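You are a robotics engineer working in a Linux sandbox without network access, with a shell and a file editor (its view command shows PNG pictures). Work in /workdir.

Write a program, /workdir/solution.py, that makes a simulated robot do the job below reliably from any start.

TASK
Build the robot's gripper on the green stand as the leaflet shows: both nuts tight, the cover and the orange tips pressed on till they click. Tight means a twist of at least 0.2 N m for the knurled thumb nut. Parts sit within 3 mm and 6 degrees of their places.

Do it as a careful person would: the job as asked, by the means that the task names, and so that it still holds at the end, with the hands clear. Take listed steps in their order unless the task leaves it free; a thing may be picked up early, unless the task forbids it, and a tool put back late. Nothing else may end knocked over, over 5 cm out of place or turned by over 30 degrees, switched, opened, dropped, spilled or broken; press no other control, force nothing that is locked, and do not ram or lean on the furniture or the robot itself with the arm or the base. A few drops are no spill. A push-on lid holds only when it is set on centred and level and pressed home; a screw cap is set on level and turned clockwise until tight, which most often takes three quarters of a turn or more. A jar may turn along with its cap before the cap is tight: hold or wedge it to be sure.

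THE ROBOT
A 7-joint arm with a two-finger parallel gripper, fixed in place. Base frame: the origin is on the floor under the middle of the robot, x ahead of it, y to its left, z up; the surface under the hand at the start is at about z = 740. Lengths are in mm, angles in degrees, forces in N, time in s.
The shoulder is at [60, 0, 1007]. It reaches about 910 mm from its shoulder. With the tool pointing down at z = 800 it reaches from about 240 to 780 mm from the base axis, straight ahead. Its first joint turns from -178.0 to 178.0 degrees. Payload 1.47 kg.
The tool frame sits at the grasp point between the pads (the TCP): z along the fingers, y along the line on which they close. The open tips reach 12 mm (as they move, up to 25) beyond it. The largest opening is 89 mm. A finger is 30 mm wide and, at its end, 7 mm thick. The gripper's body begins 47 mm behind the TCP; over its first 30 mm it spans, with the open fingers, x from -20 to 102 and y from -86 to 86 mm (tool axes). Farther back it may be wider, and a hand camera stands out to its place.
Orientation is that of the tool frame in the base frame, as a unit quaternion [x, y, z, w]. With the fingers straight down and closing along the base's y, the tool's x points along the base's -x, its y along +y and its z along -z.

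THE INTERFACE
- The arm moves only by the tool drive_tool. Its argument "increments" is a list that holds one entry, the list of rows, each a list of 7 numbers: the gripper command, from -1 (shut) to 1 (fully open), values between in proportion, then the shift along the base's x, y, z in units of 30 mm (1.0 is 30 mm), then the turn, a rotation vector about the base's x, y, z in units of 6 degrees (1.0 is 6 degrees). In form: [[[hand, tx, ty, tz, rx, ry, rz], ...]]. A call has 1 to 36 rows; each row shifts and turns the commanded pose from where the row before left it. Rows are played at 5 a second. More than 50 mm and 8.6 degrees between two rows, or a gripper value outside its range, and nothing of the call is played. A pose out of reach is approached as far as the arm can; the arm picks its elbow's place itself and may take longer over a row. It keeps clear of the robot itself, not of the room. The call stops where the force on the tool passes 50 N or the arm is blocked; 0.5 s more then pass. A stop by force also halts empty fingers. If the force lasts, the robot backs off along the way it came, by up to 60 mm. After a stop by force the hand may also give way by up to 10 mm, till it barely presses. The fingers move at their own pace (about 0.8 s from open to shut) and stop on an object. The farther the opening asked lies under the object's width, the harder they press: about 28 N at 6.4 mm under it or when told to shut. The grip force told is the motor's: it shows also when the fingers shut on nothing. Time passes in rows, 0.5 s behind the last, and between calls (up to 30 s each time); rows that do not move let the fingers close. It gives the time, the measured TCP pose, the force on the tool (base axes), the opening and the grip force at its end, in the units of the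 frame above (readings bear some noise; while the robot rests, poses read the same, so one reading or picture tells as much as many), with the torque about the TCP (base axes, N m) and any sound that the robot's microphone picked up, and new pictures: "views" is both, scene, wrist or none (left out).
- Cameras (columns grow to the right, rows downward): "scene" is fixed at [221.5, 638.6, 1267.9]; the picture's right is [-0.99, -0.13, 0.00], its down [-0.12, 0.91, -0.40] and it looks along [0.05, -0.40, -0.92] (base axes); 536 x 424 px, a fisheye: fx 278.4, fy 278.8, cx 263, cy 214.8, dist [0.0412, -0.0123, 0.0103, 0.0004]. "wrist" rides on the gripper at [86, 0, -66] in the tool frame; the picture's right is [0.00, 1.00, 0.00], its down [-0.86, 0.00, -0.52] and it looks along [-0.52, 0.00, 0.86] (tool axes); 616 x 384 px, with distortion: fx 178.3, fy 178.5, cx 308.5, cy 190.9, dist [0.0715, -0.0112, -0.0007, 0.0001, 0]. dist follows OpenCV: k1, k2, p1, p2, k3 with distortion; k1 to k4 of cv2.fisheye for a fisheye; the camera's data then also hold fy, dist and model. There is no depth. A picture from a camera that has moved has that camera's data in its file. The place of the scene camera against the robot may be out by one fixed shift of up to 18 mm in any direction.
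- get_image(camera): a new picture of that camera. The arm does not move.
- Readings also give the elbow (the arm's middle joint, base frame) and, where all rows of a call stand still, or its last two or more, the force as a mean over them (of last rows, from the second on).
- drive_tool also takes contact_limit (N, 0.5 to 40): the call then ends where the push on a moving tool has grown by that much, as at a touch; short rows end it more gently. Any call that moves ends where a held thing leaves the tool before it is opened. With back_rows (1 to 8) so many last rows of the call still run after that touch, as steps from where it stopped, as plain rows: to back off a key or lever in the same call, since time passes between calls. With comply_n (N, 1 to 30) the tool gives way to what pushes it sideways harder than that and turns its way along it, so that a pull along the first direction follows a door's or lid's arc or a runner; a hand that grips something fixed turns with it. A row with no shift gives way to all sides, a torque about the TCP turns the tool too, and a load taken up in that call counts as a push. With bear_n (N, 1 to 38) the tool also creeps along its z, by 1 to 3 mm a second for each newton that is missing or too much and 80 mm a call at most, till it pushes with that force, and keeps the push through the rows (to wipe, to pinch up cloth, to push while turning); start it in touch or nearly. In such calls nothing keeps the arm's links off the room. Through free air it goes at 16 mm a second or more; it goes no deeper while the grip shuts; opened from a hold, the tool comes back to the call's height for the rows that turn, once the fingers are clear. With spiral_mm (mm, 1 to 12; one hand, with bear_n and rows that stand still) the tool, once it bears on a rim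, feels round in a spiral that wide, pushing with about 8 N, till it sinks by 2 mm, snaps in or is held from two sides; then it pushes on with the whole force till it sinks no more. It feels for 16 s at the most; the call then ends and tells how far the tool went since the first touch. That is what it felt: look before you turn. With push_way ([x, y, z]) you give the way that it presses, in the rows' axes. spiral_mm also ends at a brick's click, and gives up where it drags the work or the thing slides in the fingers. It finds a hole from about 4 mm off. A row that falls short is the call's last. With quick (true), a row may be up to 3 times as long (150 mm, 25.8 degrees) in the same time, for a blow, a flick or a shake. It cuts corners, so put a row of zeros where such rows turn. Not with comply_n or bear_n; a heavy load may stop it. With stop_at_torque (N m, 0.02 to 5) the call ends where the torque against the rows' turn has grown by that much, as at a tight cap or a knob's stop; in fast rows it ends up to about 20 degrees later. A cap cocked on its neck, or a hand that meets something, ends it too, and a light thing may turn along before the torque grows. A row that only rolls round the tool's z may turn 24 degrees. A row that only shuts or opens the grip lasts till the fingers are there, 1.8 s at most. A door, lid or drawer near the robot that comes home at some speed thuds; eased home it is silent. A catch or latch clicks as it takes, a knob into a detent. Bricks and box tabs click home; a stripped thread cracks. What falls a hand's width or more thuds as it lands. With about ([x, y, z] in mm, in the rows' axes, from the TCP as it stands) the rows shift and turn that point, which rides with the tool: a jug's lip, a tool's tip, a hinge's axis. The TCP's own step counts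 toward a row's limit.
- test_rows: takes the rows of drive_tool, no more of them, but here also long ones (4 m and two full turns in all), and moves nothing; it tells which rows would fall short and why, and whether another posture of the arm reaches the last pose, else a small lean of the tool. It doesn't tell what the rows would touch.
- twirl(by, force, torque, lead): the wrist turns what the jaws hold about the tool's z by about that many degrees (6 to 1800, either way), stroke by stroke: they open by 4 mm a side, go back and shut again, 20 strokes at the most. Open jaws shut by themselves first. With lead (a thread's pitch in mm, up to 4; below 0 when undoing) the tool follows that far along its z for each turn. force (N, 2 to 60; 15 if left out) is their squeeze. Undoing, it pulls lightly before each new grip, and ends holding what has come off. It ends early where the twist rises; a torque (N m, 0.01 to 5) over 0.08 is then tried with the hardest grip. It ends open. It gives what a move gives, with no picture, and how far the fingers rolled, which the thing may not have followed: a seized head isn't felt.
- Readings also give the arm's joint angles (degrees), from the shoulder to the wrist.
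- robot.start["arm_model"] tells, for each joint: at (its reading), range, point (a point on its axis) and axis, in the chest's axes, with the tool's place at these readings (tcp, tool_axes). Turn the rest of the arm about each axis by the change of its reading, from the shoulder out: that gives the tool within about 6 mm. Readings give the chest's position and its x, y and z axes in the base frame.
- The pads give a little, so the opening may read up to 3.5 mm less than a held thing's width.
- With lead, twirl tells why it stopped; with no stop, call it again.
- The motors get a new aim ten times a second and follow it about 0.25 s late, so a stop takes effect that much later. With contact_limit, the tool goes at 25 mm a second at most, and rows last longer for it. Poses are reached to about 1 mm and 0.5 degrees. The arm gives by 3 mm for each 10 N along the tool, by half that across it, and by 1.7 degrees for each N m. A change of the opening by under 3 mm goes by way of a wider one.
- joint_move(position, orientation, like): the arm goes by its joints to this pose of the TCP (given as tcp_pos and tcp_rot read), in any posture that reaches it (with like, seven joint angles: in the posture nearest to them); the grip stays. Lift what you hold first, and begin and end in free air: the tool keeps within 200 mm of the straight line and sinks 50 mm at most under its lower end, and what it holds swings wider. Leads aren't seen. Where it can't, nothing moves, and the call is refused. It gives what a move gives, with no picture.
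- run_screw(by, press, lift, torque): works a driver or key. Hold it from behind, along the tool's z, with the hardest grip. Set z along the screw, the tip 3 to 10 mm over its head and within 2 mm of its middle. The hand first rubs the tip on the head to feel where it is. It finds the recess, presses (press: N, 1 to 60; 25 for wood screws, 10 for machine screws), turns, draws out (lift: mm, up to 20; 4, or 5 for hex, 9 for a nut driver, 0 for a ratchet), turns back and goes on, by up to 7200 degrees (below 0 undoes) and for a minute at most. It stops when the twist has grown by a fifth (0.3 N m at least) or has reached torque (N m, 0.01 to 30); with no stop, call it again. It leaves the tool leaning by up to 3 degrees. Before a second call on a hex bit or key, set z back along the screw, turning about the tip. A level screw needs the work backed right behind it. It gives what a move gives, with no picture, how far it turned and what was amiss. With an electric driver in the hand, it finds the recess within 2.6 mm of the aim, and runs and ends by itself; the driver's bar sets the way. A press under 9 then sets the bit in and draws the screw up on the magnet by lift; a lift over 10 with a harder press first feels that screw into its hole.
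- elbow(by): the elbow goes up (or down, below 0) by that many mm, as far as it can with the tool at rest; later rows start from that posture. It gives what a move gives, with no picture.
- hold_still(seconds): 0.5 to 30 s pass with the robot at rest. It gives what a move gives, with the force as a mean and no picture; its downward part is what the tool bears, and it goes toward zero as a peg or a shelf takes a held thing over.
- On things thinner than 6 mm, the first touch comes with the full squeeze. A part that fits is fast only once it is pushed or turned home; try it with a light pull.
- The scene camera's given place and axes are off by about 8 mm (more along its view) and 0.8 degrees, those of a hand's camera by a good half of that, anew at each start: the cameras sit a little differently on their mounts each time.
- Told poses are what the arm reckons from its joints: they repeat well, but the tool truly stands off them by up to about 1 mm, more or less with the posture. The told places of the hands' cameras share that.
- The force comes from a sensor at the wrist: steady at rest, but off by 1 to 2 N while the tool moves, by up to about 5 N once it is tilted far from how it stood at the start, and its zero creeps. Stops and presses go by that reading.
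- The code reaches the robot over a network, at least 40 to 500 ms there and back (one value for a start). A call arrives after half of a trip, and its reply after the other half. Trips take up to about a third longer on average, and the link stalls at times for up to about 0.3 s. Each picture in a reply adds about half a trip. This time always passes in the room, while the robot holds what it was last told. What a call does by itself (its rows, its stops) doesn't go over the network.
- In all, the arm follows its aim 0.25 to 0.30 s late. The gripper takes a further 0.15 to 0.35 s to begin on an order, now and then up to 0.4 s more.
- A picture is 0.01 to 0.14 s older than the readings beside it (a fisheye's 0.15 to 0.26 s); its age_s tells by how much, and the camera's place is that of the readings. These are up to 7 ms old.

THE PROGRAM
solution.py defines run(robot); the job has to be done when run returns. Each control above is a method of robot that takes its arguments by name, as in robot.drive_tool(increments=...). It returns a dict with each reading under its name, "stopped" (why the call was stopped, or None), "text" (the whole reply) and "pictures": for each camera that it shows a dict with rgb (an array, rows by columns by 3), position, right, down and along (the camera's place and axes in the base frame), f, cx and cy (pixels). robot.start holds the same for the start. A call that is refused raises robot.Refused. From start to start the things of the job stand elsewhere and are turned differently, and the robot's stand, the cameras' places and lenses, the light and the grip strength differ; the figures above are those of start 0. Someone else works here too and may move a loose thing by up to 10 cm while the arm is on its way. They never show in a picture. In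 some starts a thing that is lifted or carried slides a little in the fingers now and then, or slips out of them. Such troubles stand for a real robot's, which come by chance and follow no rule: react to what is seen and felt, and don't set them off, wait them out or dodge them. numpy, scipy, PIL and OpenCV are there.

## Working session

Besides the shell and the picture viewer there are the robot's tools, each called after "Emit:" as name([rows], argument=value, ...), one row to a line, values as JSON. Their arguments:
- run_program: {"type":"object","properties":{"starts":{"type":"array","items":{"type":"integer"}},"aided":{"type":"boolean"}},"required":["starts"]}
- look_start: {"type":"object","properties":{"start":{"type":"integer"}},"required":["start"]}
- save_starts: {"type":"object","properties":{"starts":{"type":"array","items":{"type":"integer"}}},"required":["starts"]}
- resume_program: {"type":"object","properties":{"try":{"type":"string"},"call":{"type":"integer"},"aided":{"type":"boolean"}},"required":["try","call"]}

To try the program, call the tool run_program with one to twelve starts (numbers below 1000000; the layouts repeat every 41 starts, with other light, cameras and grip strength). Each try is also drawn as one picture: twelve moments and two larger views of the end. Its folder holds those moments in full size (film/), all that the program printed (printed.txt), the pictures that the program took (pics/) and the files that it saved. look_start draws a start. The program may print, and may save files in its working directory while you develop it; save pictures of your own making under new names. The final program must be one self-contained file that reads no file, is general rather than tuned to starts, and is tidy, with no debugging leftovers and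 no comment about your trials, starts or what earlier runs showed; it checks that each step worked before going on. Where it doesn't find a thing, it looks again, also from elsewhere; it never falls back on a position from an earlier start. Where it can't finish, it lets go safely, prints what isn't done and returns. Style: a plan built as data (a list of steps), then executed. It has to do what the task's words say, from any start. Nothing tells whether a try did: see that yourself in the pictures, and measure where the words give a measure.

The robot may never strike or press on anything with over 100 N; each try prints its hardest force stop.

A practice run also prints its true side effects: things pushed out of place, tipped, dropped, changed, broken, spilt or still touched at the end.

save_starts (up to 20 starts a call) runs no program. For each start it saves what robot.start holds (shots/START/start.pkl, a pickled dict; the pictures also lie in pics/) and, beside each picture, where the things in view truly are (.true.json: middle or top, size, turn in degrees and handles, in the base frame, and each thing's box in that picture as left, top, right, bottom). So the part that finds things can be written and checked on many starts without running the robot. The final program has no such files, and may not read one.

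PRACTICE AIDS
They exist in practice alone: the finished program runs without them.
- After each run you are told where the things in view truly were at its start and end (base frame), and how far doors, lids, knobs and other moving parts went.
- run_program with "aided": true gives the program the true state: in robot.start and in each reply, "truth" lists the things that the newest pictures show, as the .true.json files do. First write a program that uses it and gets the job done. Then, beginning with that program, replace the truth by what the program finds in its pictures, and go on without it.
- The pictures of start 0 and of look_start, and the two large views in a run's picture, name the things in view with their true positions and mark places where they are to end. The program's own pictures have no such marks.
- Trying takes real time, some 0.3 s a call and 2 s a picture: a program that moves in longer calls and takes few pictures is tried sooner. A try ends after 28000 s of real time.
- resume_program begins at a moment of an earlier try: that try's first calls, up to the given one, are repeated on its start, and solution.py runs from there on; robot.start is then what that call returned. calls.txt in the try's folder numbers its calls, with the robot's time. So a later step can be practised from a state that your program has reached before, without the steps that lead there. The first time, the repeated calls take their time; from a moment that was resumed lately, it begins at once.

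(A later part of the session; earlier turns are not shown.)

```bash
cd /workdir/dev; cat h_grasp.py
```

```text
from g_bench import *
# ---------------------------------------------------------------- choosing grasps and routes

COMING = ((14, 0), (8, 1.5), (28, 2))       # how much wider than a part the hand opens, and what that costs
LEAVING = ((10, 0), (6, 1))
WRIST = skin(plain_shape(disc(60, corners=8), 120).solids, 25) - 60 * UP


@dataclass(eq=False)
class Hold:
    """The tool's pose in the frame of a part: as it comes, and once the pads have squared the part up."""
    approach: np.ndarray
    tool: np.ndarray
    width: float
    square: bool            # it is firm and exact enough for fitting the part
    cost: float


@dataclass
class Stance:
    """A part's pose, and how far the hand opens around it there."""
    cost: float = np.inf
    where: np.ndarray = None
    opening: int = 0


@dataclass
class Grasp:
    hold: Hold
    pick: Stance
    put: Stance
    direct: bool = False    # the part goes straight to its place, not to a spot where it is gripped anew

    @property
    def cost(self):
        return self.hold.cost + self.pick.cost + self.put.cost


@lru_cache(maxsize=None)
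def holds(kind):
    """All ways to hold a kind, the plainest first: tilted in the pads' plane, shifted, shallow or askew."""
    tilts = [0] + [sign * tilt for tilt in (*range(10, 91, 8), 100, 112, 135, 158) for sign in (1, -1)]
    sides = (0, 180) if kind.symmetry == 360 else (0,)
    variants = [*product((0, -5, 5, -10, 10), (False, True), [0]), *product((0, -10, 10), [False], (-10, 10, -20, 20))]
    found = []
    for (rank, grip), side, tilt, (shift, shallow, skew) in product(enumerate(kind.grips), sides, tilts, variants):
        depth = min(grip.pinch - grip.tips, 2.5 if shallow else 7 if tilt else np.inf)
        pinch = level(z=grip.pinch, yaw=side) @ pose(turn=grip.turn) @ pose(turn=(0, tilt, 0)) @ DOWN
        back = level(shift, 0, depth - tip_reach(grip.width))
        lean = pose(turn=(skew, 0, 0)) @ level(z=np.tan(np.radians(abs(skew))) * grip.width / 4)
        cost = 1.5 * rank + bool(tilt) + 0.04 * shift ** 2 + 7 * shallow + 0.8 * abs(skew)
        square = abs(tilt) < 40 and not (shallow or skew or grip.turn == ENDWISE)
        found.append(Hold(pinch @ lean @ back, pinch @ back, grip.width, square, cost))
    return sorted(found, key=lambda hold: hold.cost)


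def hindrance(shape, points, up):
    """A cost for points in a shape's frame: infinite if they touch it, high if they would on their way up."""
    near = points[norm(points - shape.middle) < shape.radius + 40]
    if shape.distance(near).min(initial=9) <= 1:
        return np.inf
    gap = min(shape.distance(near + lift * up).min(initial=9) for lift in (8, 16, 28, 40))
    return 5 * np.clip(1.5 - gap, 0, 5)


class Planner:
    """Finds poses and paths in which the hand is within reach and clear of what stands on the bench."""

    def __init__(self, arm, bench):
        self.arm, self.bench = arm, bench
        self.shunned = []       # tool poses that have not worked
        self.worn = Counter()   # how often a part has been put down again from a grip of each width

    def crowding(self, points, ignore=None):
        """Zero for points with ample room at their sides, infinite for points that touch something."""
        if self.bench.clearance(points, ignore, 2) < 1:
            return np.inf
        return 0.2 * (7 - self.bench.clearance(points + 6 * UP, ignore, 7)) ** 2

    def stance(self, part, tool, width, poses, slacks, bound=np.inf):
        """The best of a part's poses for a tool pose in its frame, if it costs less than a bound."""
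        best, poses = Stance(bound), np.reshape(poses, (-1, 4, 4))
        tools = poses @ tool
        lowest = (tools[:, 2, :3] @ hand_corners(round(width)).T).min(1) + tools[:, 2, 3]
        underneath = (poses[:, 2, 2] > 0.7) & (np.abs(tools[:, 2, 1]) > 0.55)       # a finger would topple the part
        if lowest.max(initial=0) < TABLE + 1:
            return Stance()
        strains = np.where((lowest > TABLE + 1) & ~underneath, self.arm.strain(tools), np.inf)
        for other in self.shunned:
            alike = (tools[:, :3, :3] * other[:3, :3]).sum((1, 2)) > 2.9
            strains += 25 * (alike & (norm((tools - other)[:, :2, 3]) < 25))
        for index, (slack, extra) in product(np.argsort(strains)[:np.sum(strains < bound)], slacks):
            opening, cost = round(width + slack), strains[index] + extra
            if cost < best.cost:
                cost += hindrance(part.shape, carried(tool, hand_points(opening)), poses[index][2, :3])
            if cost < best.cost:
                hand = carried(tools[index], np.vstack([hand_points(opening), hand_points(round(width))]))
                cost += self.crowding(np.vstack([hand, self.arm.wrist(tools[index]) + WRIST]), part)
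                if cost < best.cost:
                    best = Stance(cost, poses[index], opening)
        return best if best.opening else Stance()

    def transfer(self, part, options, sources, targets, bound=np.inf):
        """The cheapest grasp among some holds that takes a part from one of some poses to one of some others."""
        best = None
        for hold in options:
            if hold.cost < bound:
                pick = self.stance(part, hold.approach, hold.width, sources, COMING, bound - hold.cost)
                if pick.opening:
                    put = self.stance(part, hold.tool, hold.width, targets, LEAVING, bound - hold.cost - pick.cost)
                    if put.opening:
                        best = Grasp(hold, pick, put)
                        bound = best.cost
        return best

    def parking(self, part, rests):
        """Poses at free spots in which a part may be put down in some resting poses."""
        poses = np.array([level(*spot, yaw) @ rest for spot in self.bench.free_spots(part, self.arm.shoulder)
                          for rest in rests for yaw in range(0, 360, 30)]).reshape(-1, 4, 4)
        return poses[[self.bench.clearance(carried(where, part_points(part.kind)), part, 12) > 10 for where in poses]]

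    def grasp(self, part, step, place):
        """The best way to take a part to its place, or else to a spot where it can be gripped better."""
        kind, options = part.kind, holds(part.kind)
        picks, places = twins(kind, part.pose), twins(kind, place)
        square = options[:1] if step.fixing == "screw" else [hold for hold in options if hold.square]
        direct = self.transfer(part, square, [pick for pick in picks if tilt_of(pick) < 3], places)
        if part.step:
            return direct and replace(direct, direct=True)
        detour = 7 + min(self.stance(part, options[0].tool, options[0].width, places, LEAVING).cost, 20)
        gain = direct.cost - detour if direct else np.inf
        options = [replace(hold, cost=hold.cost + 4 * max(self.worn[hold.width] - 1, 0)) for hold in options]
        parked = self.transfer(part, options, picks, self.parking(part, [np.eye(4)]), gain) if gain > 0 else None
        if direct:
            return parked or replace(direct, direct=True)
        return parked if parked and parked.cost < 22 else self.righting(part, options, parked)

    def righting(self, part, options, best):
        """The best grasp so far, or a better one that sets a fallen part down nearly upright or lays it handier."""
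        kind = part.kind
        picks, standing = twins(kind, part.pose), self.parking(part, [np.eye(4), *tipped_poses(kind, 30)])
        total = best.cost if best else np.inf
        tipped = self.transfer(part, options, picks, standing, total - 3)
        if tipped:
            best, total = tipped, tipped.cost + 3
        sides = [[twin for where in self.parking(part, [rest]) for twin in twins(kind, where, 90)]
                 for rest in resting_poses(kind) if 80 < tilt_of(rest) < 120]
        for lying in sides:
            second = self.transfer(part, options, lying, standing, min(total - 4, 30))
            first = second and self.transfer(part, options, picks, twins(kind, second.pick.where), total - second.cost)
            if first:
                best, total = first, first.cost + second.cost
        return best or self.transfer(part, options, picks, sum(sides, []))

    def headroom(self, tool, points, floor):
        """How far a pose has to rise for its points to clear everything; infinite if that does not help."""
        points = carried(tool, points)
        for lift in max(0, TABLE + floor - points[:, 2].min()) + np.arange(0, 200, 10):
            if self.bench.clearance(points + lift * UP, limit=12) > 10:
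                return lift
        return np.inf

    def path(self, corners, points, floor):
        """Straight legs through some poses, raised over whatever is in the way; None if that does not help."""
        poses, spin = [self.arm.tool], self.arm.joints[6]
        for corner in corners:
            poses += self.arm.line(poses[-1], corner, 25, spin)
            spin = self.arm.spin(corner)
        lifts = [0] + [self.headroom(tool, points, floor) for tool in poses[1:-1]] + [0]
        if not np.isfinite(lifts).all():
            return None
        heights = ndimage.maximum_filter1d([tool[2, 3] + lift for tool, lift in zip(poses, lifts)], 3)
        heights = (heights - 15 * np.abs(np.subtract.outer(*[range(len(poses))] * 2))).max(1)
        poses = [raised(tool, height - tool[2, 3]) for tool, height in zip(poses, heights)]
        return self.arm.line(self.arm.tool, poses[0], 14) + poses[1:] + self.arm.line(poses[-1], corners[-1], 14)

    def route(self, goal, points, floor):
        """Poses to a goal that keep points of the tool frame clear and above a floor; direct ones, or by a hub."""
        ends = (self.arm.tool, goal)
        hub = carried(self.bench.frame, np.array([0, -90, 0])) * [1, 1, 0] + (ends[0] + goal)[2, 3] / 2 * UP
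        swung = [level(yaw=self.arm.azimuth(hub) - self.arm.azimuth(end[:3, 3])) @ end for end in ends]
        detours = [[], [tool_pose(hub, *split(end)) for end in swung], [tool_pose(hub, *split(end)) for end in ends],
                   [tool_pose(hub, split(end)[0]) for end in swung]]
        best, fewest = None, np.inf
        for detour in detours:
            poses = self.path(detour + [goal], points, floor)
            short = self.arm.shortfall(poses) if poses else [True]
            if not short[-1] and sum(short) < fewest:
                best, fewest = poses, sum(short)
            if not fewest:
                break
        return best

    def viewpoint(self, eye, spin=0):
        """A tool pose with the wrist at some spin that puts the camera near a point, looking down; or None."""
        arm, outward = self.arm, self.arm.azimuth(eye)
        lean = lean_toward(outward, np.clip((arm.distance(eye) - 400) / 6, 0, 31))
        tool = tool_pose((0, 0, 0), outward - 180 - spin, lean)
        tool[:3, 3] = eye - carried(tool, WRIST_CAMERA)
        tool[:3, 3] += heading(outward) * max(0, 280 - arm.distance(tool[:3, 3]))
        inward = (self.bench.frame - tool)[:3, 3] * [1, 1, 0] - heading(outward) * 150
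        for share in np.arange(0, 0.6, 0.1):
            trial = level(*inward * share) @ tool
            if np.isfinite(arm.strain(trial)) and self.bench.clearance(carried(trial, hand_points(8))) > 25:
                return trial
        return None

    def fingertips_on(self, part):
        """The tool pose, upright if possible, and the opening that set the fingertips on a part's top; or None."""
        corners = carried(part.pose, part.shape.corners)
        crown, along = corners[corners[:, 2] > part.top - 1].mean(0), bearing(part.pose[:, 0])
        for angle in (0, 30, 45):
            options = []
            for opening, yaw, side in product((1, 12), range(0, 360, 90), range(0, 360 if angle else 1, 45)):
                tool = tool_pose(crown, along + yaw, heading(along + side) * angle) @ level(z=-tip_reach(opening))
                tool = raised(tool, crown[2] - carried(tool, hand_corners(opening))[:, 2].min())
                room = self.crowding(carried(raised(tool, 2), hand_points(opening)), part)
                options.append((self.arm.strain(tool) + room + 0.3 * opening, tool, opening))
            cost, tool, opening = min(options, key=lambda option: option[0])
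            if np.isfinite(cost):
                return tool, opening
        return None

    def way_out(self, part):
        """The shift that draws a part, and the hand on it, away from its neighbours and into easy reach."""
        bench = self.bench
        points = np.vstack([carried(part.pose, part_points(part.kind)), carried(self.arm.tool, hand_points(1))])

        def merit(shift):
            room = sum(bench.clearance(points + shift * share, part, 25) for share in (0.3, 0.6, 1))
            remote = max(abs(self.arm.distance(part.middle + shift) - 480) - 130, 0)
            return room - remote + 100 * bench.top[bench.cell(part.middle + 2 * shift)]

        return max(45 * heading(np.arange(0, 360, 30)), key=merit)
```

```bash
cd /workdir/dev; cat a_geom.py d_view.py
```

```text
import re
from collections import Counter
from contextlib import suppress
from copy import copy
from dataclasses import dataclass, replace
from functools import lru_cache
from itertools import product

import cv2
import numpy as np
from scipy import ndimage
from scipy.spatial import ConvexHull
from scipy.spatial.transform import Rotation

TABLE = 740.0
UP = np.array([0.0, 0.0, 1.0])


# ---------------------------------------------------------------- poses (4 x 4 matrices, mm and degrees)

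def pose(at=(0, 0, 0), turn=(0, 0, 0)):
    """The pose at a point, turned by a rotation vector."""
    matrix = np.eye(4)
    matrix[:3, :3] = cv2.Rodrigues(np.radians(np.asarray(turn, float)))[0]
    matrix[:3, 3] = at
    return matrix


def level(x=0.0, y=0.0, z=0.0, yaw=0.0):
    return pose((x, y, z), (0, 0, yaw))


def inverse(matrix):
    return np.linalg.inv(matrix)


def carried(matrix, points):
    return points @ matrix[:3, :3].T + matrix[:3, 3]


def turn_of(matrix):
    return Rotation.from_matrix(matrix[:3, :3]).as_rotvec(degrees=True)


def bearing(vector):
    return np.degrees(np.arctan2(vector[..., 1], vector[..., 0]))


def heading(angle):
    return np.stack([np.cos(np.radians(angle)), np.sin(np.radians(angle)), 0.0 * angle], -1)


def wrapped(angle):
    return (angle + 180) % 360 - 180


def norm(vectors):
    return np.linalg.norm(vectors, axis=-1)


def angle_between(a, b):
    return np.degrees(np.arccos(np.clip(a @ b, -1, 1)))


def raised(matrix, height):
    return level(z=height) @ matrix


def tilt_of(matrix):
    return angle_between(UP, matrix[:3, 2])


def ground_grid(xs, ys):
    return np.stack(np.meshgrid(xs, ys, [0.0]), -1)[:, :, 0]
from c_hand import *
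# ---------------------------------------------------------------- pictures

def chroma(rgb):
    logs = np.log(cv2.GaussianBlur(rgb.astype(np.float32), (0, 0), 1.0) + 6)
    return logs[..., 0] - logs[..., 1], logs[..., 1] - logs[..., 2], logs[..., 1]


def wood_colour(rgb):
    """The warmest of the picture's frequent colours: the bench top, to which all colours are referred."""
    red, yellow, light = chroma(rgb)
    counts = np.histogram2d(red[light > 3.5], yellow[light > 3.5], 200, [[-0.8, 1.2]] * 2)[0]
    counts = cv2.GaussianBlur(counts, (0, 0), 1.2)
    peaks = np.argwhere((counts == ndimage.maximum_filter(counts, 9)) & (counts > 0.04 * counts.max()))
    return peaks[peaks.sum(1).argmax()] * 0.01 - 0.795


class Camera:
    """What all wrist pictures share: the correction of the camera's told place, and the colour of the wood."""

    def __init__(self, picture):
        self.mount = np.eye(4)
        self.calibrated = False
        self.wood = wood_colour(picture["rgb"])


class View:
    """A wrist picture with its maps of edges and colours."""
    BINS = 12

    def __init__(self, reading, camera):
        picture = reading["pictures"]["wrist"]
        self.camera = camera
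        self.rgb = picture["rgb"]
        self.size = np.array(self.rgb.shape[1::-1])
        self.focal = np.array([picture["f"], picture["fy"]])
        self.centre = np.array([picture["cx"], picture["cy"]])
        self.distortion = picture["dist"][:2]
        self.told = pose(picture["position"])
        axes = np.array([picture["right"], picture["down"], picture["along"]]).T
        self.told[:3, :3] = Rotation.from_matrix(axes).as_matrix()
        self.tool = pose(reading["tcp_pos"], Rotation.from_quat(reading["tcp_rot"]).as_rotvec(degrees=True))
        self.opening = reading["grip_width"]
        self.image = np.log(cv2.GaussianBlur(self.rgb.astype(np.float32), (0, 0), 0.7) + 25)
        self.colours = self.classify()
        self.edges = None
        self.mask_hand()

    @property
    def pose(self):
        return self.told @ self.camera.mount

    @property
    def eye(self):
        return self.pose[:3, 3]

    def project(self, points, camera_pose=None):
        camera_pose = self.pose if camera_pose is None else camera_pose
        local = (points - camera_pose[:3, 3]) @ camera_pose[:3, :3]
        flat = local[..., :2] / np.maximum(local[..., 2:], 1.0)
        r2 = np.minimum((flat ** 2).sum(-1, keepdims=True), 4.5)
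        return flat * (1 + self.distortion[0] * r2 + self.distortion[1] * r2 ** 2) * self.focal + self.centre

    def classify(self):
        red, yellow, light = chroma(self.rgb)
        red, yellow = red - self.camera.wood[0], yellow - self.camera.wood[1]
        wood = np.hypot(red, yellow) < 0.075
        neutral = (yellow < -0.1) & (yellow > -0.45) & (np.abs(red - 0.55 * yellow) < 0.1)
        usual = np.median(light[wood]) if wood.any() else light.mean()
        return {"wood": wood,
                "grey": neutral,
                "black": (yellow < -0.1) & (red > -0.3) & (light < usual - 0.5),
                "green": (red < -0.27) & (yellow > -0.3) & (yellow < 0.02),
                "blue": (yellow < -0.42) & (red < -0.25),
                "brass": (yellow > 0.2) & (red > -0.04) & (red < 0.2),
                "orange": (red > 0.22) & (yellow > 0.05)}

    def mask_hand(self):
        covered = np.zeros(self.rgb.shape[:2], np.uint8)
        for solid in finger_solids(self.opening):
            pixels = self.project(carried(self.tool, solid)).clip(-2000, 2000).astype(np.int32)
            cv2.fillConvexPoly(covered, cv2.convexHull(pixels), 1)
        rim = 5 if self.camera.calibrated else 41
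        covered = cv2.dilate(covered, np.ones((rim, rim), np.uint8))
        covered[int(0.87 * self.size[1]):] = covered[:4] = covered[:, :4] = covered[:, -4:] = 1
        self.open = covered == 0
        self.edges = None

    def without(self, outlines, width):
        """A copy of the picture in which whatever lies along some outlines counts for nothing."""
        view, covered = copy(self), np.zeros(self.open.shape, np.uint8)
        for _, pixels, tangents in outlines:
            for pixel, half in zip(pixels, tangents / 2):
                cv2.line(covered, np.int32(pixel - half + 0.5), np.int32(pixel + half + 0.5), 1, width)
        view.open, view.edges = self.open & (covered == 0), None
        return view

    def cells(self, pixels):
        """Row and column indices for pixel positions; those outside fall on the masked border."""
        cells = (pixels + 0.5).clip(0, self.size - 1).astype(np.intp)
        return cells[..., 1], cells[..., 0]

    def shows(self, colour, points):
        cells = self.cells(self.project(points))
        return self.colours[colour][cells] & self.open[cells]

    def edge_maps(self):
        """For each direction of an edge, how clearly one runs at or next to each pixel: -127 (none) to 127."""
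        if self.edges is None:
            gx, gy = (cv2.Sobel(self.image, cv2.CV_32F, *order) / 8 for order in ((1, 0), (0, 1)))
            xx, xy, yy = (cv2.GaussianBlur(p.sum(2), (0, 0), 0.7) for p in (gx * gx, gx * gy, gy * gy))
            maps = []
            for angle in np.arange(self.BINS) * np.pi / self.BINS:
                c, s = np.cos(angle), np.sin(angle)
                across = (s * s * xx - 2 * s * c * xy + c * c * yy).clip(0)
                strength = (np.sqrt(across) - 1.5 * np.sqrt((xx + yy - across).clip(0))).clip(0)
                clear = cv2.GaussianBlur(strength / (strength + 0.035), (0, 0), 0.8)
                maps.append(np.where(self.open, (clear - 0.22) * 160, 0).astype(np.int8))
            self.edges = np.array(maps)
        return self.edges

    def outline(self, shape, where, others=()):
        """The edge samples of a shape that this picture shows: their indices, pixels and pixel tangents."""
        index = shape.shown(carried(inverse(where), self.eye))
        points = carried(where, shape.points[index])
        ahead = (points - self.eye) @ self.pose[:3, 2] > 0.4 * norm(points - self.eye)
        index, points = index[ahead], points[ahead]
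        for other in others:
            free = ~other.hides(points, self.eye)
            index, points = index[free], points[free]
        pixels = self.project(points)
        return index, pixels, self.project(points + shape.tangents[index] @ where[:3, :3].T) - pixels

    def match(self, shape, where, reach, others=()):
        """The picture's edges within reach of the shape's: sample indices, edge pixels, normals and weights."""
        index, pixels, tangents = self.outline(shape, where, others)
        keep = self.open[self.cells(pixels)] & (norm(tangents) > 0.25)
        index, pixels, tangents = index[keep], pixels[keep], tangents[keep]
        if len(index) < 3:
            return None
        lengths = norm(tangents)
        tangents = tangents / lengths[:, None]
        normals = tangents[:, ::-1] * [1, -1]
        steps = np.arange(-reach - 1.5, reach + 1.6, 0.5)
        lines = (pixels[:, None] + normals[:, None] * steps[:, None]).astype(np.float32)
        profile = sum(cv2.remap(self.image, lines + np.float32(k * tangents[:, None]), None, cv2.INTER_CUBIC,
                                borderMode=cv2.BORDER_REPLICATE) for k in (-1, 0, 1)) / 3
        slope = norm(profile[:, 2:] - profile[:, :-2])
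        inner, steps = slope[:, 1:-1], steps[2:-2]
        peaks = (inner >= slope[:, 2:]) & (inner > slope[:, :-2])
        merit = peaks * np.sqrt(inner) * np.exp(-(steps / reach) ** 2)
        best, rows = merit.argmax(1), np.arange(len(index))
        before, peak, after = (slope[rows, best + k] for k in range(3))
        shift = steps[best] + 0.25 * (before - after) / np.minimum(before - 2 * peak + after, -1e-9)
        weights = ((peak - 0.02) / 0.08).clip(0, 1) * (merit.max(1) > 0)
        shift = np.where(weights > 0, shift, 0)
        return Match(self, shape.points[index], pixels + normals * shift[:, None], normals, weights, lengths, shift)


class Match:
    """Edge samples of a shape paired with the edges found for them in one picture."""

    def __init__(self, view, points, pixels, normals, weights, lengths, shift):
        self.view, self.points, self.pixels, self.normals = view, points, pixels, normals
        self.weights, self.lengths, self.shift = weights, lengths, shift

    def misses(self, where, mount):
        seen = self.view.project(carried(where, self.points), self.view.told @ mount)
        return ((seen - self.pixels) * self.normals).sum(1) * self.weights


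# ---------------------------------------------------------------- fitting shapes to pictures

SLIDE, FLAT, FREE = (0, 1), (0, 1, 5), (0, 1, 2, 3, 4, 5)


def nudged(where, pivot, change):
    """A pose shifted and turned about a pivot by six numbers."""
    return level(*pivot) @ pose(change[:3], change[3:]) @ level(*-pivot) @ where


def settle(misses, count, scale, stiffness=0.05):
    """Robust Gauss-Newton steps from zero on a function that gives misses in pixels."""
    values = np.zeros(count)
    for _ in range(3):
        now = misses(values)
        slopes = np.column_stack([(misses(values + step) - now) * 100 for step in 0.01 * np.eye(count)])
        weighted = slopes.T / (1 + (now / scale) ** 2)
        values -= np.linalg.solve(weighted @ slopes + stiffness * np.eye(count), weighted @ now + stiffness * values)
    return values


def refine(shape, where, views, freedom=FLAT, reaches=(4, 3, 2, 2), others=()):
    """The pose near a given one at which the shape's edges lie on those of the pictures."""
    spread = np.eye(6)[list(freedom)]
    for reach in reaches:
        matches = [m for m in (view.match(shape, where, reach, others) for view in views) if m]
        if not matches:
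            break
        pivot = carried(where, shape.middle * [freedom == FREE, freedom == FREE, 1])

        def misses(values):
            trial = nudged(where, pivot, values @ spread)
            return np.concatenate([m.misses(trial, m.view.camera.mount) for m in matches])

        where = nudged(where, pivot, settle(misses, len(freedom), 0.25 * reach) @ spread)
    return where


def support(shape, where, views, others=()):
    """The share of the shape's visible edges that the pictures confirm, and their length in pixels."""
    matches = [m for m in (view.match(shape, where, 2, others) for view in views) if m]
    length = sum(m.lengths.sum() for m in matches)
    hits = sum((m.lengths * m.weights * np.exp(-(m.shift / 0.9) ** 2)).sum() for m in matches)
    return hits / max(length, 1), length


def best_shifted(shape, poses, views, offsets, others=()):
    """Of some poses, each shifted by each of some offsets, the one whose edges the pictures show most clearly."""
    best = (-np.inf, None)
    for where in poses:
        scores = np.zeros(len(offsets))
        for view in views:
            index, pixels, tangents = view.outline(shape, where, others)
            points = carried(where, shape.points[index])
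            slopes = np.stack([view.project(points + axis) - pixels for axis in np.eye(3)], 1)
            rows, columns = view.cells(np.float32(pixels[:, None]) + np.float32(offsets) @ np.float32(slopes))
            bins = np.round(np.arctan2(tangents[:, 1], tangents[:, 0]) / np.pi * View.BINS).astype(int) % View.BINS
            scores += norm(tangents) @ view.edge_maps()[bins[:, None], rows, columns]
        if scores.max() > best[0]:
            best = (scores.max(), level(*offsets[scores.argmax()]) @ where)
    return best[1]


def scan(shape, rest, views, centre, half, step, yaws):
    """The best pose of a resting shape among the given yaws and a square grid of places."""
    offsets = ground_grid(*[np.arange(-half, half + 0.1, step)] * 2).reshape(-1, 3)
    return best_shifted(shape, [level(*centre[:2], 0, yaw) @ rest for yaw in yaws], views, offsets)


def polish(shape, where, views):
    """A rough pose improved by ever smaller turns and shifts in all directions."""
    ways = np.array(list(product((-1, 0, 1), repeat=3)))
    shifts = np.array(list(product(np.arange(-4.5, 4.6, 1.5), repeat=3)))
    for angle in (12, 8, 6, 4, 2):
        poses = [nudged(where, carried(where, shape.middle), [0, 0, 0, *turn]) for turn in angle * ways]
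        where = best_shifted(shape, poses, views, shifts)
    return where


def slipped_pose(shape, where, view):
    """The pose of a held shape if a picture shows that it has slid down or turned between the pads, else None."""
    pivot = carried(view.tool, (tip_reach(view.opening) - 4) * UP)
    across = view.tool[:3, 1]
    down = across * across[2] - UP
    for turns, margin in ((range(-2, 3, 2), 0.1), (range(-24, 25, 2), 0.33)):
        poses = [nudged(level(*slide * down) @ where, pivot, [0, 0, 0, *turn * across])
                 for slide in range(0, 15, 3) for turn in turns]
        seen = best_shifted(shape, poses, [view], np.outer(np.arange(-1.5, 1.6, 0.5), down))
        slide = (carried(seen @ inverse(where), pivot) - pivot) @ down
        moved = slide > 3.2 or norm(turn_of(seen @ inverse(where))) > 5
        if moved and support(shape, seen, [view])[0] > support(shape, where, [view])[0] + margin:
            return seen
    return None


def calibrate(shape, where, views):
    """Corrects the camera's mount so that all pictures agree on a fixed shape; gives the shape's pose."""
    camera = views[0].camera
    guesses = [where] * len(views)
    if not camera.calibrated:
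        yaws = bearing(where[:, 0]) + np.arange(-3, 3.1, 1.5)
        guesses = [refine(shape, scan(shape, level(z=TABLE), [view], where[:2, 3], 24, 2, yaws), [view], FREE)
                   for view in views]
    for reach in (3, 4, 3, 2, 2):
        matches = [m for m in (view.match(shape, guess, reach) for view, guess in zip(views, guesses)) if m]

        def trial(values):
            return where @ level(values[0], values[1], 0, values[2]), camera.mount @ pose(values[3:6], values[6:])

        def misses(values):
            return np.concatenate([m.misses(*trial(values)) for m in matches])

        where, camera.mount = trial(settle(misses, 9, 0.25 * reach if camera.calibrated else 5))
        camera.calibrated = True
        guesses = [where] * len(views)
    for view in views:
        view.mask_hand()
    return where
```

```bash
cd /workdir/dev; cat f_parts.py c_hand.py; cat /tmp/t3.py; cat t_lean.py
```

```text
from e_arm import *
# ---------------------------------------------------------------- the parts and the plan

@dataclass(frozen=True)
class Grip:
    """Two faces of a part to pinch, turned from its y axis; the heights of the pinch and of the fingertips."""
    turn: tuple
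    width: float
    pinch: float
    tips: float


ACROSS, ALONG, ENDWISE = (0, 0, 0), (0, 0, 90), (90, 0, 0)


@dataclass(eq=False)
class Kind:
    name: str
    shape: Shape
    colour: str
    tops: tuple                 # heights of the faces that show its colour from above
    symmetry: int               # it looks the same after this many degrees; 0 if it is round
    grips: tuple = ()
    reversible: bool = False    # it may be used upside down
    mirror: bool = False        # its sides are so shiny that they hardly show
    lift: float = 0.0           # how high above the bench it is laid out


DOWEL = Kind("dowel pin", dowel_shape(), "grey", (34,), 0,
             (Grip(ACROSS, 12, 26, 18), Grip(ENDWISE, 34, 17, 13)), reversible=True, mirror=True)
RING = Kind("centring ring", ring_shape(), "brass", (14, 28), 0,
            (Grip(ACROSS, 28, 22, 17), Grip(ENDWISE, 28, 14, 7)), reversible=True)
HOUSING = Kind("housing", housing_shape(), "black", (10, 26), 180, (Grip(ACROSS, 56, 28, 15),))
NUT = Kind("thumb nut", nut_shape(), "grey", (36,), 0,
           (Grip(ACROSS, 25.5, 32, 27.5), Grip(ACROSS, 25.5, 24, 18), Grip(ENDWISE, 36, 18, 11)))
PINION = Kind("pinion", pinion_shape(), "brass", (13,), 0,
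              (Grip(ACROSS, 20, 8, 2.5), Grip(ACROSS, 20, 11, 7)), reversible=True)
JAW = Kind("jaw", jaw_shape(), "grey", (13, 43), 360,
           (Grip(ACROSS, 20, 32, 22), Grip(ALONG, 16, 32, 22), Grip(ACROSS, 42.6, 8, 2), Grip(ENDWISE, 43.5, 21.7, 15)))
COVER = Kind("cover", cover_shape(), "blue", (8,), 180, (Grip(ACROSS, 56, 5, 1.5),), reversible=True, lift=12)
FINGER = Kind("finger", finger_shape(), "grey", (40, 62), 360,
              (Grip(ACROSS, 30, 30, 20), Grip(ALONG, 26, 18, 10), Grip(ACROSS, 30, 40, 33)))
TIP = Kind("orange tip", tip_shape(), "orange", (22,), 180,
           (Grip(ACROSS, 30, 14, 6), Grip(ALONG, 18, 14, 6), Grip(ACROSS, 30, 19, 16.2), Grip(ALONG, 18, 19, 16.2),
            Grip(ENDWISE, 22, 11, 4), Grip(ALONG, 18, 6, 2)))
HOLDER = Kind("dowel block", holder_shape(), "blue", (17,), 180)
CHUCK = Kind("collet chuck", chuck_shape(), "grey", (58, 98), 0)

STAND = stand_shape()
COVER_REST = plain_shape(oblong(42, 72), 11.5)
LEAFLET = leaflet_shape()
WALL = plain_shape(span(2, 400, -2000, 2000), 1000, span(-28, 400, -2000, 2000))
DOWEL_SEATS = (level(-24, 0, 5), level(24, 0, 5))


@dataclass(eq=False)
class Step:
    """A part's place in the stand's frame, the height at which it first meets the assembly, and how it is fixed."""
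    kind: Kind
    place: np.ndarray
    entry: float
    fixing: str = "seat"
    jaw: str = None         # the jaw with which it slides along the housing

    @property
    def depth(self):
        return self.entry - self.place[2, 3]


PLAN = [
    Step(DOWEL, level(-35.8, 0, 16), 30),
    Step(DOWEL, level(35.8, 0, 16), 30),
    Step(RING, level(0, 0, 16), 30),
    Step(HOUSING, level(0, 0, 30), 50),
    Step(NUT, level(-85, 0, 40), 48, "screw"),
    Step(NUT, level(85, 0, 40), 48, "screw"),
    Step(PINION, level(0, 0, 56), 76.5),
    Step(JAW, level(-36, 0, 56), 70, jaw="left"),
    Step(JAW, level(36, 0, 56, 180), 70, jaw="right"),
    Step(COVER, level(0, 0, 70), 99.5, "click"),
    Step(FINGER, level(-36, 0, 81.5), 99.5, jaw="left"),
    Step(FINGER, level(36, 0, 81.5, 180), 99.5, jaw="right"),
    Step(TIP, level(-30, 0, 129.4), 143.5, "click", jaw="left"),
    Step(TIP, level(30, 0, 129.4), 143.5, "click", jaw="right"),
]
NEEDED = Counter(step.kind for step in PLAN)


def twins(kind, where, step=15):
    """The poses in which a part looks the same as in this one; a round one is turned in steps."""
    turns = [level(yaw=yaw) for yaw in range(0, 360, kind.symmetry or step)]
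    if kind.reversible:
        turns += [turn @ pose(2 * kind.shape.middle * UP, (0, 180, 0)) for turn in turns]
    return where @ np.array(turns)


def mismatch(kind, one, other):
    """How far apart two poses of a part are, at its farthest corner."""
    corners = np.column_stack([kind.shape.corners, np.ones(len(kind.shape.corners))])
    return np.linalg.norm((twins(kind, one, 5) - other) @ corners.T, axis=1).max(1).min()


@lru_cache(maxsize=None)
def part_points(kind):
    return skin(kind.shape.solids, 8)


@lru_cache(maxsize=None)
def resting_poses(kind):
    """The ways in which a part can lie on a level face at height zero, upright first."""
    planes = ConvexHull(kind.shape.corners).equations
    centre = kind.shape.filling.mean(0)
    rests = [np.eye(4)]
    for *normal, offset in planes:
        normal = np.array(normal)
        foot = centre - (normal @ centre + offset) * normal
        if (planes[:, :3] @ foot + planes[:, 3]).max() > 0.01:
            continue
        if not kind.symmetry:
            normal = np.array([norm(normal[:2]), 0, normal[2]])
        axis = np.cross(normal, -UP) + [0, 1e-9, 0]
        rest = pose(turn=axis / norm(axis) * angle_between(normal, -UP))
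        rest[:3, 3] = -carried(rest, kind.shape.middle) * [1, 1, 0] - offset * UP
        if all(angle_between(twin[2, :3], rest[2, :3]) > 20 for other in rests for twin in twins(kind, other)):
            rests.append(rest)
    return rests


@lru_cache(maxsize=None)
def tipped_poses(kind, limit):
    """Poses in which a part stands on an edge of its foot, tipped by up to a limit and so little that it falls back."""
    corners, centre = kind.shape.corners, kind.shape.filling.mean(0)
    poses = []
    for side in range(0, kind.symmetry or 1, 90):
        overhang = ((corners[corners[:, 2] < 0.1] - centre) @ heading(side)).max()
        tipped = pose(turn=heading(side + 90) * min(limit, 0.55 * np.degrees(np.arctan2(overhang, centre[2]))))
        poses.append(raised(tipped, -carried(tipped, corners)[:, 2].min()))
    return poses
from b_shapes import *
# ---------------------------------------------------------------- the hand

WRIST_CAMERA = np.array([86.0, 0.0, -66.0])


def tip_reach(opening):
    """How far the fingertips stand beyond the TCP: the fingers swing on 55 mm links."""
    return np.sqrt(55 ** 2 - (opening / 2 - 9) ** 2) - 30.04


def finger_solids(opening):
    """Convex hulls of the pads and their linkages, in the tool frame."""
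    end, inner = tip_reach(opening), opening / 2
    levels = [(0, 15, 0, 7), (33, 16, 0, 14), (48, 19, 0, 28), (70, 20, -2, 42)]
    solids = []
    for side in (-1, 1):
        rings = [at_height(span(-x, x, side * (inner + near), side * (inner + far)), end - back)
                 for back, x, near, far in levels]
        solids += [np.vstack(pair) for pair in zip(rings, rings[1:])]
        solids.append(np.vstack([rings[-1], at_height(span(-20, 20, 0, side * 50), -95)]))
    return solids


@lru_cache(maxsize=None)
def hand_points(opening):
    """Points on the fingers, palm, camera and wrist, in the tool frame."""
    body = Shape().solid(span(-20, 38, -52, 52), -77, -47).solid(oblong(76, 104), -150, -77)
    body.solid(span(38, 102, -45, 45), -110, -47).solid(disc(46, corners=12), -300, -150)
    return np.vstack([skin(finger_solids(opening), 6), skin(body.solids, 13)])


@lru_cache(maxsize=None)
def hand_corners(opening):
    return hand_points(opening)[ConvexHull(hand_points(opening)).vertices]
import sys; sys.path.insert(0,'/workdir/dev')
from t_lean import *
import cProfile,pstats,signal
def prof(f,secs=60):
    pr=cProfile.Profile()
    def h(*a): raise TimeoutError
    signal.signal(signal.SIGALRM,h); signal.alarm(secs)
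    try: pr.runcall(f)
    except TimeoutError: print('TIMEOUT')
    signal.alarm(0); pstats.Stats(pr).sort_stats('cumtime').print_stats(14)
if sys.argv[1]=='g':
    d=rundir(23,158); e=events(d)[-1]; b,cam,z=state(d,9999); pl=Planner(A(last(d,9999)),b); p=put(b,PINION,e['mid'],e['yaw'],e['tilt']); print(len(hand_points(30)))
    prof(lambda: pl.grasp(p,PLAN[6],b.frame@PLAN[6].place),30)
else:
    d=rundir(23,157); e=events(d)[-1]; print(e)
    prof(lambda: go(23,157,JAW,e['n0'],e['n'],e['pt'],PLAN[7]),150)
from t_tipflip import *
def go(r,s,kind,n0,n1,point,step,sn=None,rad=170):
    d=rundir(r,s); b0,cam,z=state(d); V0=[View(q,cam) for q in readings(d,6,47).values()]; back=b0.blanked(V0,7)
    b,cam,z=state(d,sn or n1); b.backdrop=back; R=readings(d,n0+1,n1); V=[View(q,cam) for q in R.values()]
    p=carried(b.frame,np.array(point,float))
    seats=[] if step is None else [b.frame@level(sl,0,step.depth*k)@step.place for k,sl in product((0,.5,1),range(-6,7,3) if step.jaw else [0])]
    t=time.time(); o=b.sight(kind,V,p,b.around(p,rad),seats+b.dowel_seats()*(kind is DOWEL))
    mid=carried(o.pose,kind.shape.middle)
    ts=[t_ for q in list(R.values())[::-1] for t_ in q['truth'] if KEYS[kind.name] in t_['name']]; tt=min(ts,key=lambda q:norm(np.array(q['centre'])-mid))
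    print(r,s,kind.name,len(V),'%.2f'%o.score,carried(inverse(b.frame),mid).round(1),round(tilt_of(o.pose)),'err',(np.array(tt['centre'])-mid).round(1),tt['tilt'],'%.0fs'%(time.time()-t),flush=True)
    return b,V,o
if __name__=='__main__':
    go(22,150,COVER,349,361,(-1,0,120),PLAN[9])
    go(22,150,COVER,416,441,(0,0,0),PLAN[9],rad=900)
```

```bash
cd /workdir/dev; cat b_shapes.py | sed -n 1,175p; cat t_rec.py t_tipflip.py tr.py; cat /tmp/ed1.py; ls ../runs | sed 's/_start.*//' | uniq -c | tail -12
```

```text
from a_geom import *
# ---------------------------------------------------------------- shapes

def span(x0, x1, y0, y1):
    return np.array([[x0, y0], [x1, y0], [x1, y1], [x0, y1]], float)


def oblong(length, width, x=0.0):
    return span(x - length / 2, x + length / 2, -width / 2, width / 2)


def disc(radius, x=0.0, y=0.0, corners=24):
    angles = np.arange(corners) * 2 * np.pi / corners
    return np.column_stack([x + radius * np.cos(angles), y + radius * np.sin(angles)])


def at_height(outline, z):
    return np.column_stack([outline, np.full(len(outline), float(z))])


class Shape:
    """A rigid thing as sample points on its edges and as convex solids, with the origin in the middle of its foot."""

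    def __init__(self, step=2.5):
        self.step = step
        self.samples = np.zeros((0, 9))     # point, tangent, and the wall's normal for a round wall's outline
        self.solids = []
        self.planes = []

    def line(self, a, b, wall=(0, 0, 0)):
        a, b = np.asarray(a, float), np.asarray(b, float)
        count = max(1, round(norm(b - a) / self.step))
        points = a + np.outer((np.arange(count) + 0.5) / count, b - a)
        rest = np.tile([*(b - a) / count, *wall], (count, 1))
        self.samples = np.vstack([self.samples, np.hstack([points, rest])])
        return self

    def loop(self, outline, z):
        corners = at_height(outline, z)
        for a, b in zip(corners, np.roll(corners, -1, 0)):
            self.line(a, b)
        return self

    def circle(self, radius, z, x=0.0, y=0.0):
        count = max(12, round(2 * np.pi * radius / self.step))
        ring = disc(1, corners=count)
        tangents = at_height(ring[:, ::-1] * [-1, 1] * 2 * np.pi * radius / count, 0)
        rows = np.hstack([at_height(ring * radius + [x, y], z), tangents, 0 * tangents])
        self.samples = np.vstack([self.samples, rows])
        return self

    def solid(self, outline, z0, z1, top=None):
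        corners = np.vstack([at_height(outline, z0), at_height(outline if top is None else top, z1)])
        self.solids.append(corners)
        self.planes.append(np.unique(ConvexHull(corners).equations.round(5), axis=0))
        return self

    def uprights(self, outline, z0, z1, top=None):
        for a, b in zip(at_height(outline, z0), at_height(outline if top is None else top, z1)):
            self.line(a, b)
        return self

    def block(self, outline, z0, z1):
        return self.loop(outline, z0).loop(outline, z1).uprights(outline, z0, z1).solid(outline, z0, z1)

    def barrel(self, radius, z0, z1, x=0.0, y=0.0):
        for u, v in disc(1, corners=48):
            self.line((x + radius * u, y + radius * v, z0), (x + radius * u, y + radius * v, z1), (u, v, 0))
        return self.solid(disc(radius, x, y, 16), z0, z1)

    def cylinder(self, radius, z0, z1):
        return self.barrel(radius, z0, z1).circle(radius, z0).circle(radius, z1)

    def finish(self):
        self.points, self.tangents, self.walls = np.hsplit(self.samples, 3)
        self.corners = np.vstack(self.solids)
        low, high = self.corners.min(0), self.corners.max(0)
        self.middle = (low + high) / 2
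        self.size = high - low
        self.radius = norm(self.corners - self.middle).max()
        cloud = np.random.default_rng(0).uniform(low, high, (3000, 3))
        self.filling = cloud[self.distance(cloud) < 0]
        return self

    def distance(self, points):
        """About how far points in the shape's frame are outside it."""
        return np.min([(points @ planes[:, :3].T + planes[:, 3]).max(-1) for planes in self.planes], axis=0)

    def hides(self, points, eye):
        """Which points lie behind this shape as seen from the eye, all in the shape's frame."""
        hidden = np.zeros(len(points), bool)
        for planes in self.planes:
            out = points @ planes[:, :3].T + planes[:, 3] + 0.4
            rate = (eye - points) @ planes[:, :3].T
            crossing = -out / np.where(rate == 0, 1e-9, rate)
            hidden |= np.where(rate < 0, crossing, 0).max(1).clip(0) < np.where(rate >= 0, crossing, 1).min(1)
        return hidden

    def shown(self, eye):
        """Indices of the edge samples that an eye in the shape's frame sees."""
        sight = (eye - self.points)[:, :2]
        index = np.flatnonzero(np.abs((sight * self.walls[:, :2]).sum(1)) <= 0.066 * norm(sight))
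        return index[~self.hides(self.points[index], eye)]


def stand_shape():
    shape = Shape(4).block(oblong(249, 99), 0, 15).block(oblong(204.4, 60.3), 15, 29.8).circle(14.2, 29.8)
    for side in (-1, 1):
        shape.circle(6.3, 29.8, 36 * side).barrel(3.8, 29.8, 47, 85 * side)
    return shape.finish()


def dowel_shape():
    return Shape(2).barrel(5.85, 1.5, 32.5).circle(4.8, 0).circle(4.8, 34).solid(disc(4.6, corners=8), 0, 34).finish()


def ring_shape():
    return Shape().barrel(14, 0, 28).circle(14, 0.6).circle(14, 27).circle(9, 0).circle(9, 28).finish()


def housing_shape():
    body, pocket = oblong(114, 56), oblong(104, 44)
    shape = Shape(3.5).loop(body, 0).loop(body, 40).uprights(body, 0, 40).solid(body, 0, 26)
    shape.loop(pocket, 40).loop(pocket, 26).barrel(4, 26, 46).circle(3.5, 46.5)
    for side in (-1, 1):
        shape.solid(span(-57, 57, 22 * side, 28 * side), 0, 40).solid(span(52 * side, 57 * side, -28, 28), 0, 40)
        shape.block(span(57 * side, 100 * side, -16, 16), 0, 10).circle(4.7, 10, 85 * side)
    return shape.finish()


def nut_shape():
    return Shape().cylinder(12.75, 16, 36).barrel(7.8, 0, 16).circle(7.8, 0).circle(4, 0).finish()


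def pinion_shape():
    return Shape(2).cylinder(10.5, 0, 13).circle(3.5, 0).circle(3.5, 13).finish()


def jaw_shape():
    foot = np.array([[50, -21.3], [50, -10.3], [12, -10.3], [12, 21.3], [-12, 21.3], [-12, -21.3]])
    post, cap = oblong(16, 20), oblong(13, 17)
    shape = Shape().loop(foot, 0).loop(foot, 13).uprights(foot, 0, 13)
    shape.solid(span(-12, 50, -21.3, -10.3), 0, 13).solid(oblong(24, 42.6), 0, 13)
    return shape.block(post, 13, 42).loop(cap, 43.5).solid(post, 42, 43.5, cap).finish()


def cover_shape():
    shape = Shape(3.5).block(oblong(114, 56), 0, 8)
    for z in (0, 8):
        shape.loop(oblong(25.2, 21.2, -36), z).loop(oblong(25.2, 21.2, 36), z).circle(4.5, z)
    return shape.finish()


def finger_shape():
    foot, neck, tenon, cap = oblong(26, 30), span(-3, 13, -15, 15), oblong(8, 20, 6), oblong(5.6, 17.6, 6)
    shape = Shape().loop(foot, 0).loop(oblong(17.5, 21.5), 0).uprights(foot, 0, 26).solid(foot, 0, 26)
    shape.line((-13, -15, 26), (-13, 15, 26)).uprights(foot, 26, 47, neck).loop(neck, 47).solid(foot, 26, 47, neck)
    return shape.block(tenon, 47, 60.8).loop(cap, 62).solid(tenon, 60.8, 62, cap).finish()


def tip_shape():
    return Shape().block(oblong(18, 30), 0, 22).loop(oblong(9, 21), 0).finish()


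def holder_shape():
    return Shape(3.5).block(oblong(90, 40), 0, 17).circle(6.3, 17, -24).circle(6.3, 17, 24).finish()


def chuck_shape():
    shape = Shape(4).circle(13, 98).circle(16, 98).circle(19.5, 88).barrel(20, 58, 88).circle(31, 58)
    return shape.solid(disc(32), 0, 58).solid(disc(17), 58, 98).finish()


def leaflet_shape():
    shape = Shape(8).solid(span(-210, 210, 0, 195), 0, 265, span(-210, 210, 150, 160))
from t_show import *
import re
class A(Arm):
    def __init__(s,r): s.reading=r; s.shoulder=np.array([60,0,1007.]); s.order=20
def last(d,n): 
    R=readings(d,0,n); return R[max(R)]
def put(b,kind,mid,yaw,tilt):
    rest=min(resting_poses(kind),key=lambda r:abs(tilt_of(r)-tilt))
    w=level(yaw=yaw-bearing(rest[:,0]))@rest; w[:3,3]+=np.array(mid)-carried(w,kind.shape.middle); p=Thing(kind.shape,b.frame@w,kind); b.things.append(p); return p
def chain(pl,b,part,step):
    for it in range(5):
        t=time.time(); g=pl.grasp(part,step,b.frame@step.place)
        if g is None:
            f=pl.fingertips_on(part); print(' NONE; tips',f and (round(180-tilt_of(f[0])),f[1]),end=' ')
            if not f: break
            pl.arm.reading=dict(pl.arm.reading,tcp_pos=f[0][:3,3],tcp_rot=Rotation.from_matrix(f[0][:3,:3]).as_quat()); w=pl.way_out(part); print('way',(b.frame[:3,:3].T@w).round()); part.pose=level(*w)@part.pose; continue
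        print(' %s w%.1f h%.0f lean%d/%d %.0fs'%('DIRECT' if g.direct else 'to%d'%tilt_of(g.put.where),g.hold.width,g.hold.cost,180-tilt_of(g.pick.where@g.hold.approach),180-tilt_of(g.put.where@g.hold.tool),time.time()-t))
        if g.direct: break
        w=g.put.where; part.pose=level(*w[:2,3],TABLE,bearing(w[:,0])) if tilt_of(w)<40 else w
def at(d,pat,k=0):
    L=open(d+'/log.txt').read().split('\n'); i=[i for i,l in enumerate(L) if pat in l][k]
    return max(int(l.split()[0]) for l in L[:i] if re.match(r'\d+ ',l))
if __name__=='__main__':
  for mid,yaw,tilt in (((-158.2,-100.1,10.6),-121,145),((-95.7,-165.7,7.9),-10,111),((-39.1,-142.7,7.9),-71,111),((-38.5,-199.1,7.9),-136,111)):
    d=rundir(21,132); n=at(d,'sight jaw 0.58'); b,cam,z=state(d,n); pl=Planner(A(last(d,n)),b); print('jaw',mid); chain(pl,b,put(b,JAW,mid,yaw,tilt),PLAN[7])
  d=rundir(21,140); n=at(d,'sight dowel pin 0.46'); b,cam,z=state(d,n); pl=Planner(A(last(d,n)),b); print('dowel'); chain(pl,b,put(b,DOWEL,(-356.9,166,5.7),-145,90),PLAN[1])
  d=rundir(21,139); n=at(d,'sight cover 0.71'); n0=at(d,'FORCED DROP cover'); b,cam,z=state(d,n); V=[View(q,cam) for q in readings(d,n0,n).values()]
  p=carried(b.frame,np.array([149,-33,190.])); o=b.sight(COVER,V,p,b.around(p,170),[]); print('cover',o.score,tilt_of(o.pose)); b.enter(COVER,o.pose); pl=Planner(A(last(d,n)),b); chain(pl,b,b.things[-1],PLAN[9])
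  for s in (133,135,141,142):
    d=rundir(21,s); b,cam,z=state(d,9999); pl=Planner(A(last(d,9999)),b); allt=list(b.things); o=[]
    for i,st in enumerate(PLAN):
        b.things=[t for t in allt if not t.step and not(t.kind and t.kind.grips)]+[Thing(q.kind.shape,b.frame@q.place,q.kind,q) for q in PLAN[:i+1]]
        f=pl.fingertips_on(b.things[-1]); o.append(f and (round(180-tilt_of(f[0])),f[1]))
    f=pl.fingertips_on([t for t in b.things if t.kind is COVER][0]); print(s,o,f and (round(180-tilt_of(f[0])),f[1]))
from t_rec import *
def events(d):
    L=open(d+'/log.txt').read().split('\n'); n=0; n0=0; out=[]
    for l in L:
        if re.match(r'\d+ ',l): n=int(l.split()[0])
        if l.startswith('## lose'): n0=n; pt=eval(re.search(r'\[.*\]',l).group(0))
        m=re.match(r'## sight (.*?) ([-\d.]+) (\[.*?\]) y(\S+) t(\d+)(.*)',l)
        if m: out.append(dict(n0=n0,n=n,kind=KINDS[m[1]],score=float(m[2]),mid=eval(m[3]),yaw=float(m[4]),tilt=int(m[5]),truth=m[6],pt=pt if n0 else (0,0,0)))
    return out
if __name__=='__main__':
  for r,s in ((22,145),(22,148),(22,149)):
    d=rundir(r,s)
    for e in [e for e in events(d) if e['kind'] is TIP and e['tilt']==90][:6]:
        b,cam,z=state(d,e['n']); V=[View(q,cam) for q in readings(d,e['n0']+1,e['n']).values()]
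        mid=carried(b.frame,np.array(e['mid'])); o=[]
        for rest in [r for r in resting_poses(TIP) if abs(tilt_of(r)-90)<3 and abs(carried(r,TIP.shape.middle)[2]-e['mid'][2])<1]:
            w=scan(TIP.shape,raised(rest,TABLE),V,mid,3,1,np.arange(0,360,6))
            for yaw in (0,180):
                q=b.rate(TIP,nudged(w,carried(w,TIP.shape.middle),[0,0,0,0,0,yaw]),V)
                hole=carried(q.pose,np.zeros(3)); dark=[]
                for v in V:
                    c=-(v.eye-hole)@q.pose[:3,2]/norm(v.eye-hole); ce=v.cells(v.project(hole))
                    if c>0.2 and v.open[ce]: dark.append(int(v.rgb[ce][0]))
                o.append('z->%d s%.2f m%.1f %s'%(bearing(q.pose[:,2])-bearing(b.frame[:,0]),q.score,q.merit,dark))
        print(s,e['n'],e['mid'],len(V),' | '.join(o),flush=True)
from i_job import *
import pickle,glob,sys,time
from t_stand import draw
KINDS={k.name:k for k in (DOWEL,RING,HOUSING,NUT,PINION,JAW,COVER,FINGER,TIP,HOLDER,CHUCK)}
def rundir(r,s): return f'/workdir/runs/{r:03d}_start{s}'
def state(d,n=None):
    fs=sorted(glob.glob(d+'/s[0-9]*.pkl')); f=fs[0] if n is None else [f for f in fs if int(f.split('/')[-1][1:4])<=n][-1]
    z=pickle.load(open(f,'rb')); cam=Camera.__new__(Camera); cam.mount=z['mount']; cam.wood=z['wood']; cam.calibrated=True
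    b=Bench(z['frame']); b.bare=z['bare']; b.top=z['top']; b.room=[Thing(sh,p) for sh,p in zip((LEAFLET,WALL,WALL,WALL),z['room'])]; b.leaflet=b.room[0]
    b.things=[Thing(STAND,p) if k=='stand' else Thing(COVER_REST,p) if k=='rest' else Thing(KINDS[k].shape,p,KINDS[k],PLAN[l] if type(l) is int else None) for k,p,l in z['things']]
    return b,cam,z
def readings(d,lo=0,hi=9999): return {int(f[-7:-4]):pickle.load(open(f,'rb')) for f in sorted(glob.glob(d+'/v*.pkl')) if lo<=int(f[-7:-4])<=hi}
def bright(im): return (255*(im/255.)**0.65).astype(np.uint8)
def crop(v,items,p,half=70,scale=3):
    im=bright(draw(v,items,scale)); u=(v.project(p)+.5)*scale
    return cv2.getRectSubPix(im,(2*half*scale,)*2,tuple(u.tolist()))
import re
def sub(f,a,b,n=1):
    s=open(f).read(); assert s.count(a)>=1,(f,a); assert n!=1 or s.count(a)==1,(f,a,s.count(a)); open(f,'w').write(s.replace(a,b))
def between(f,a,b,new):
    s=open(f).read(); i=s.index(a); j=s.index(b,i) if b else len(s); open(f,'w').write(s[:i]+new+s[j:])
      1 012
      1 013
      1 014
      6 015
      4 016
      4 017
     12 018
     12 019
     12 020
     12 021
     12 022
     12 023
```

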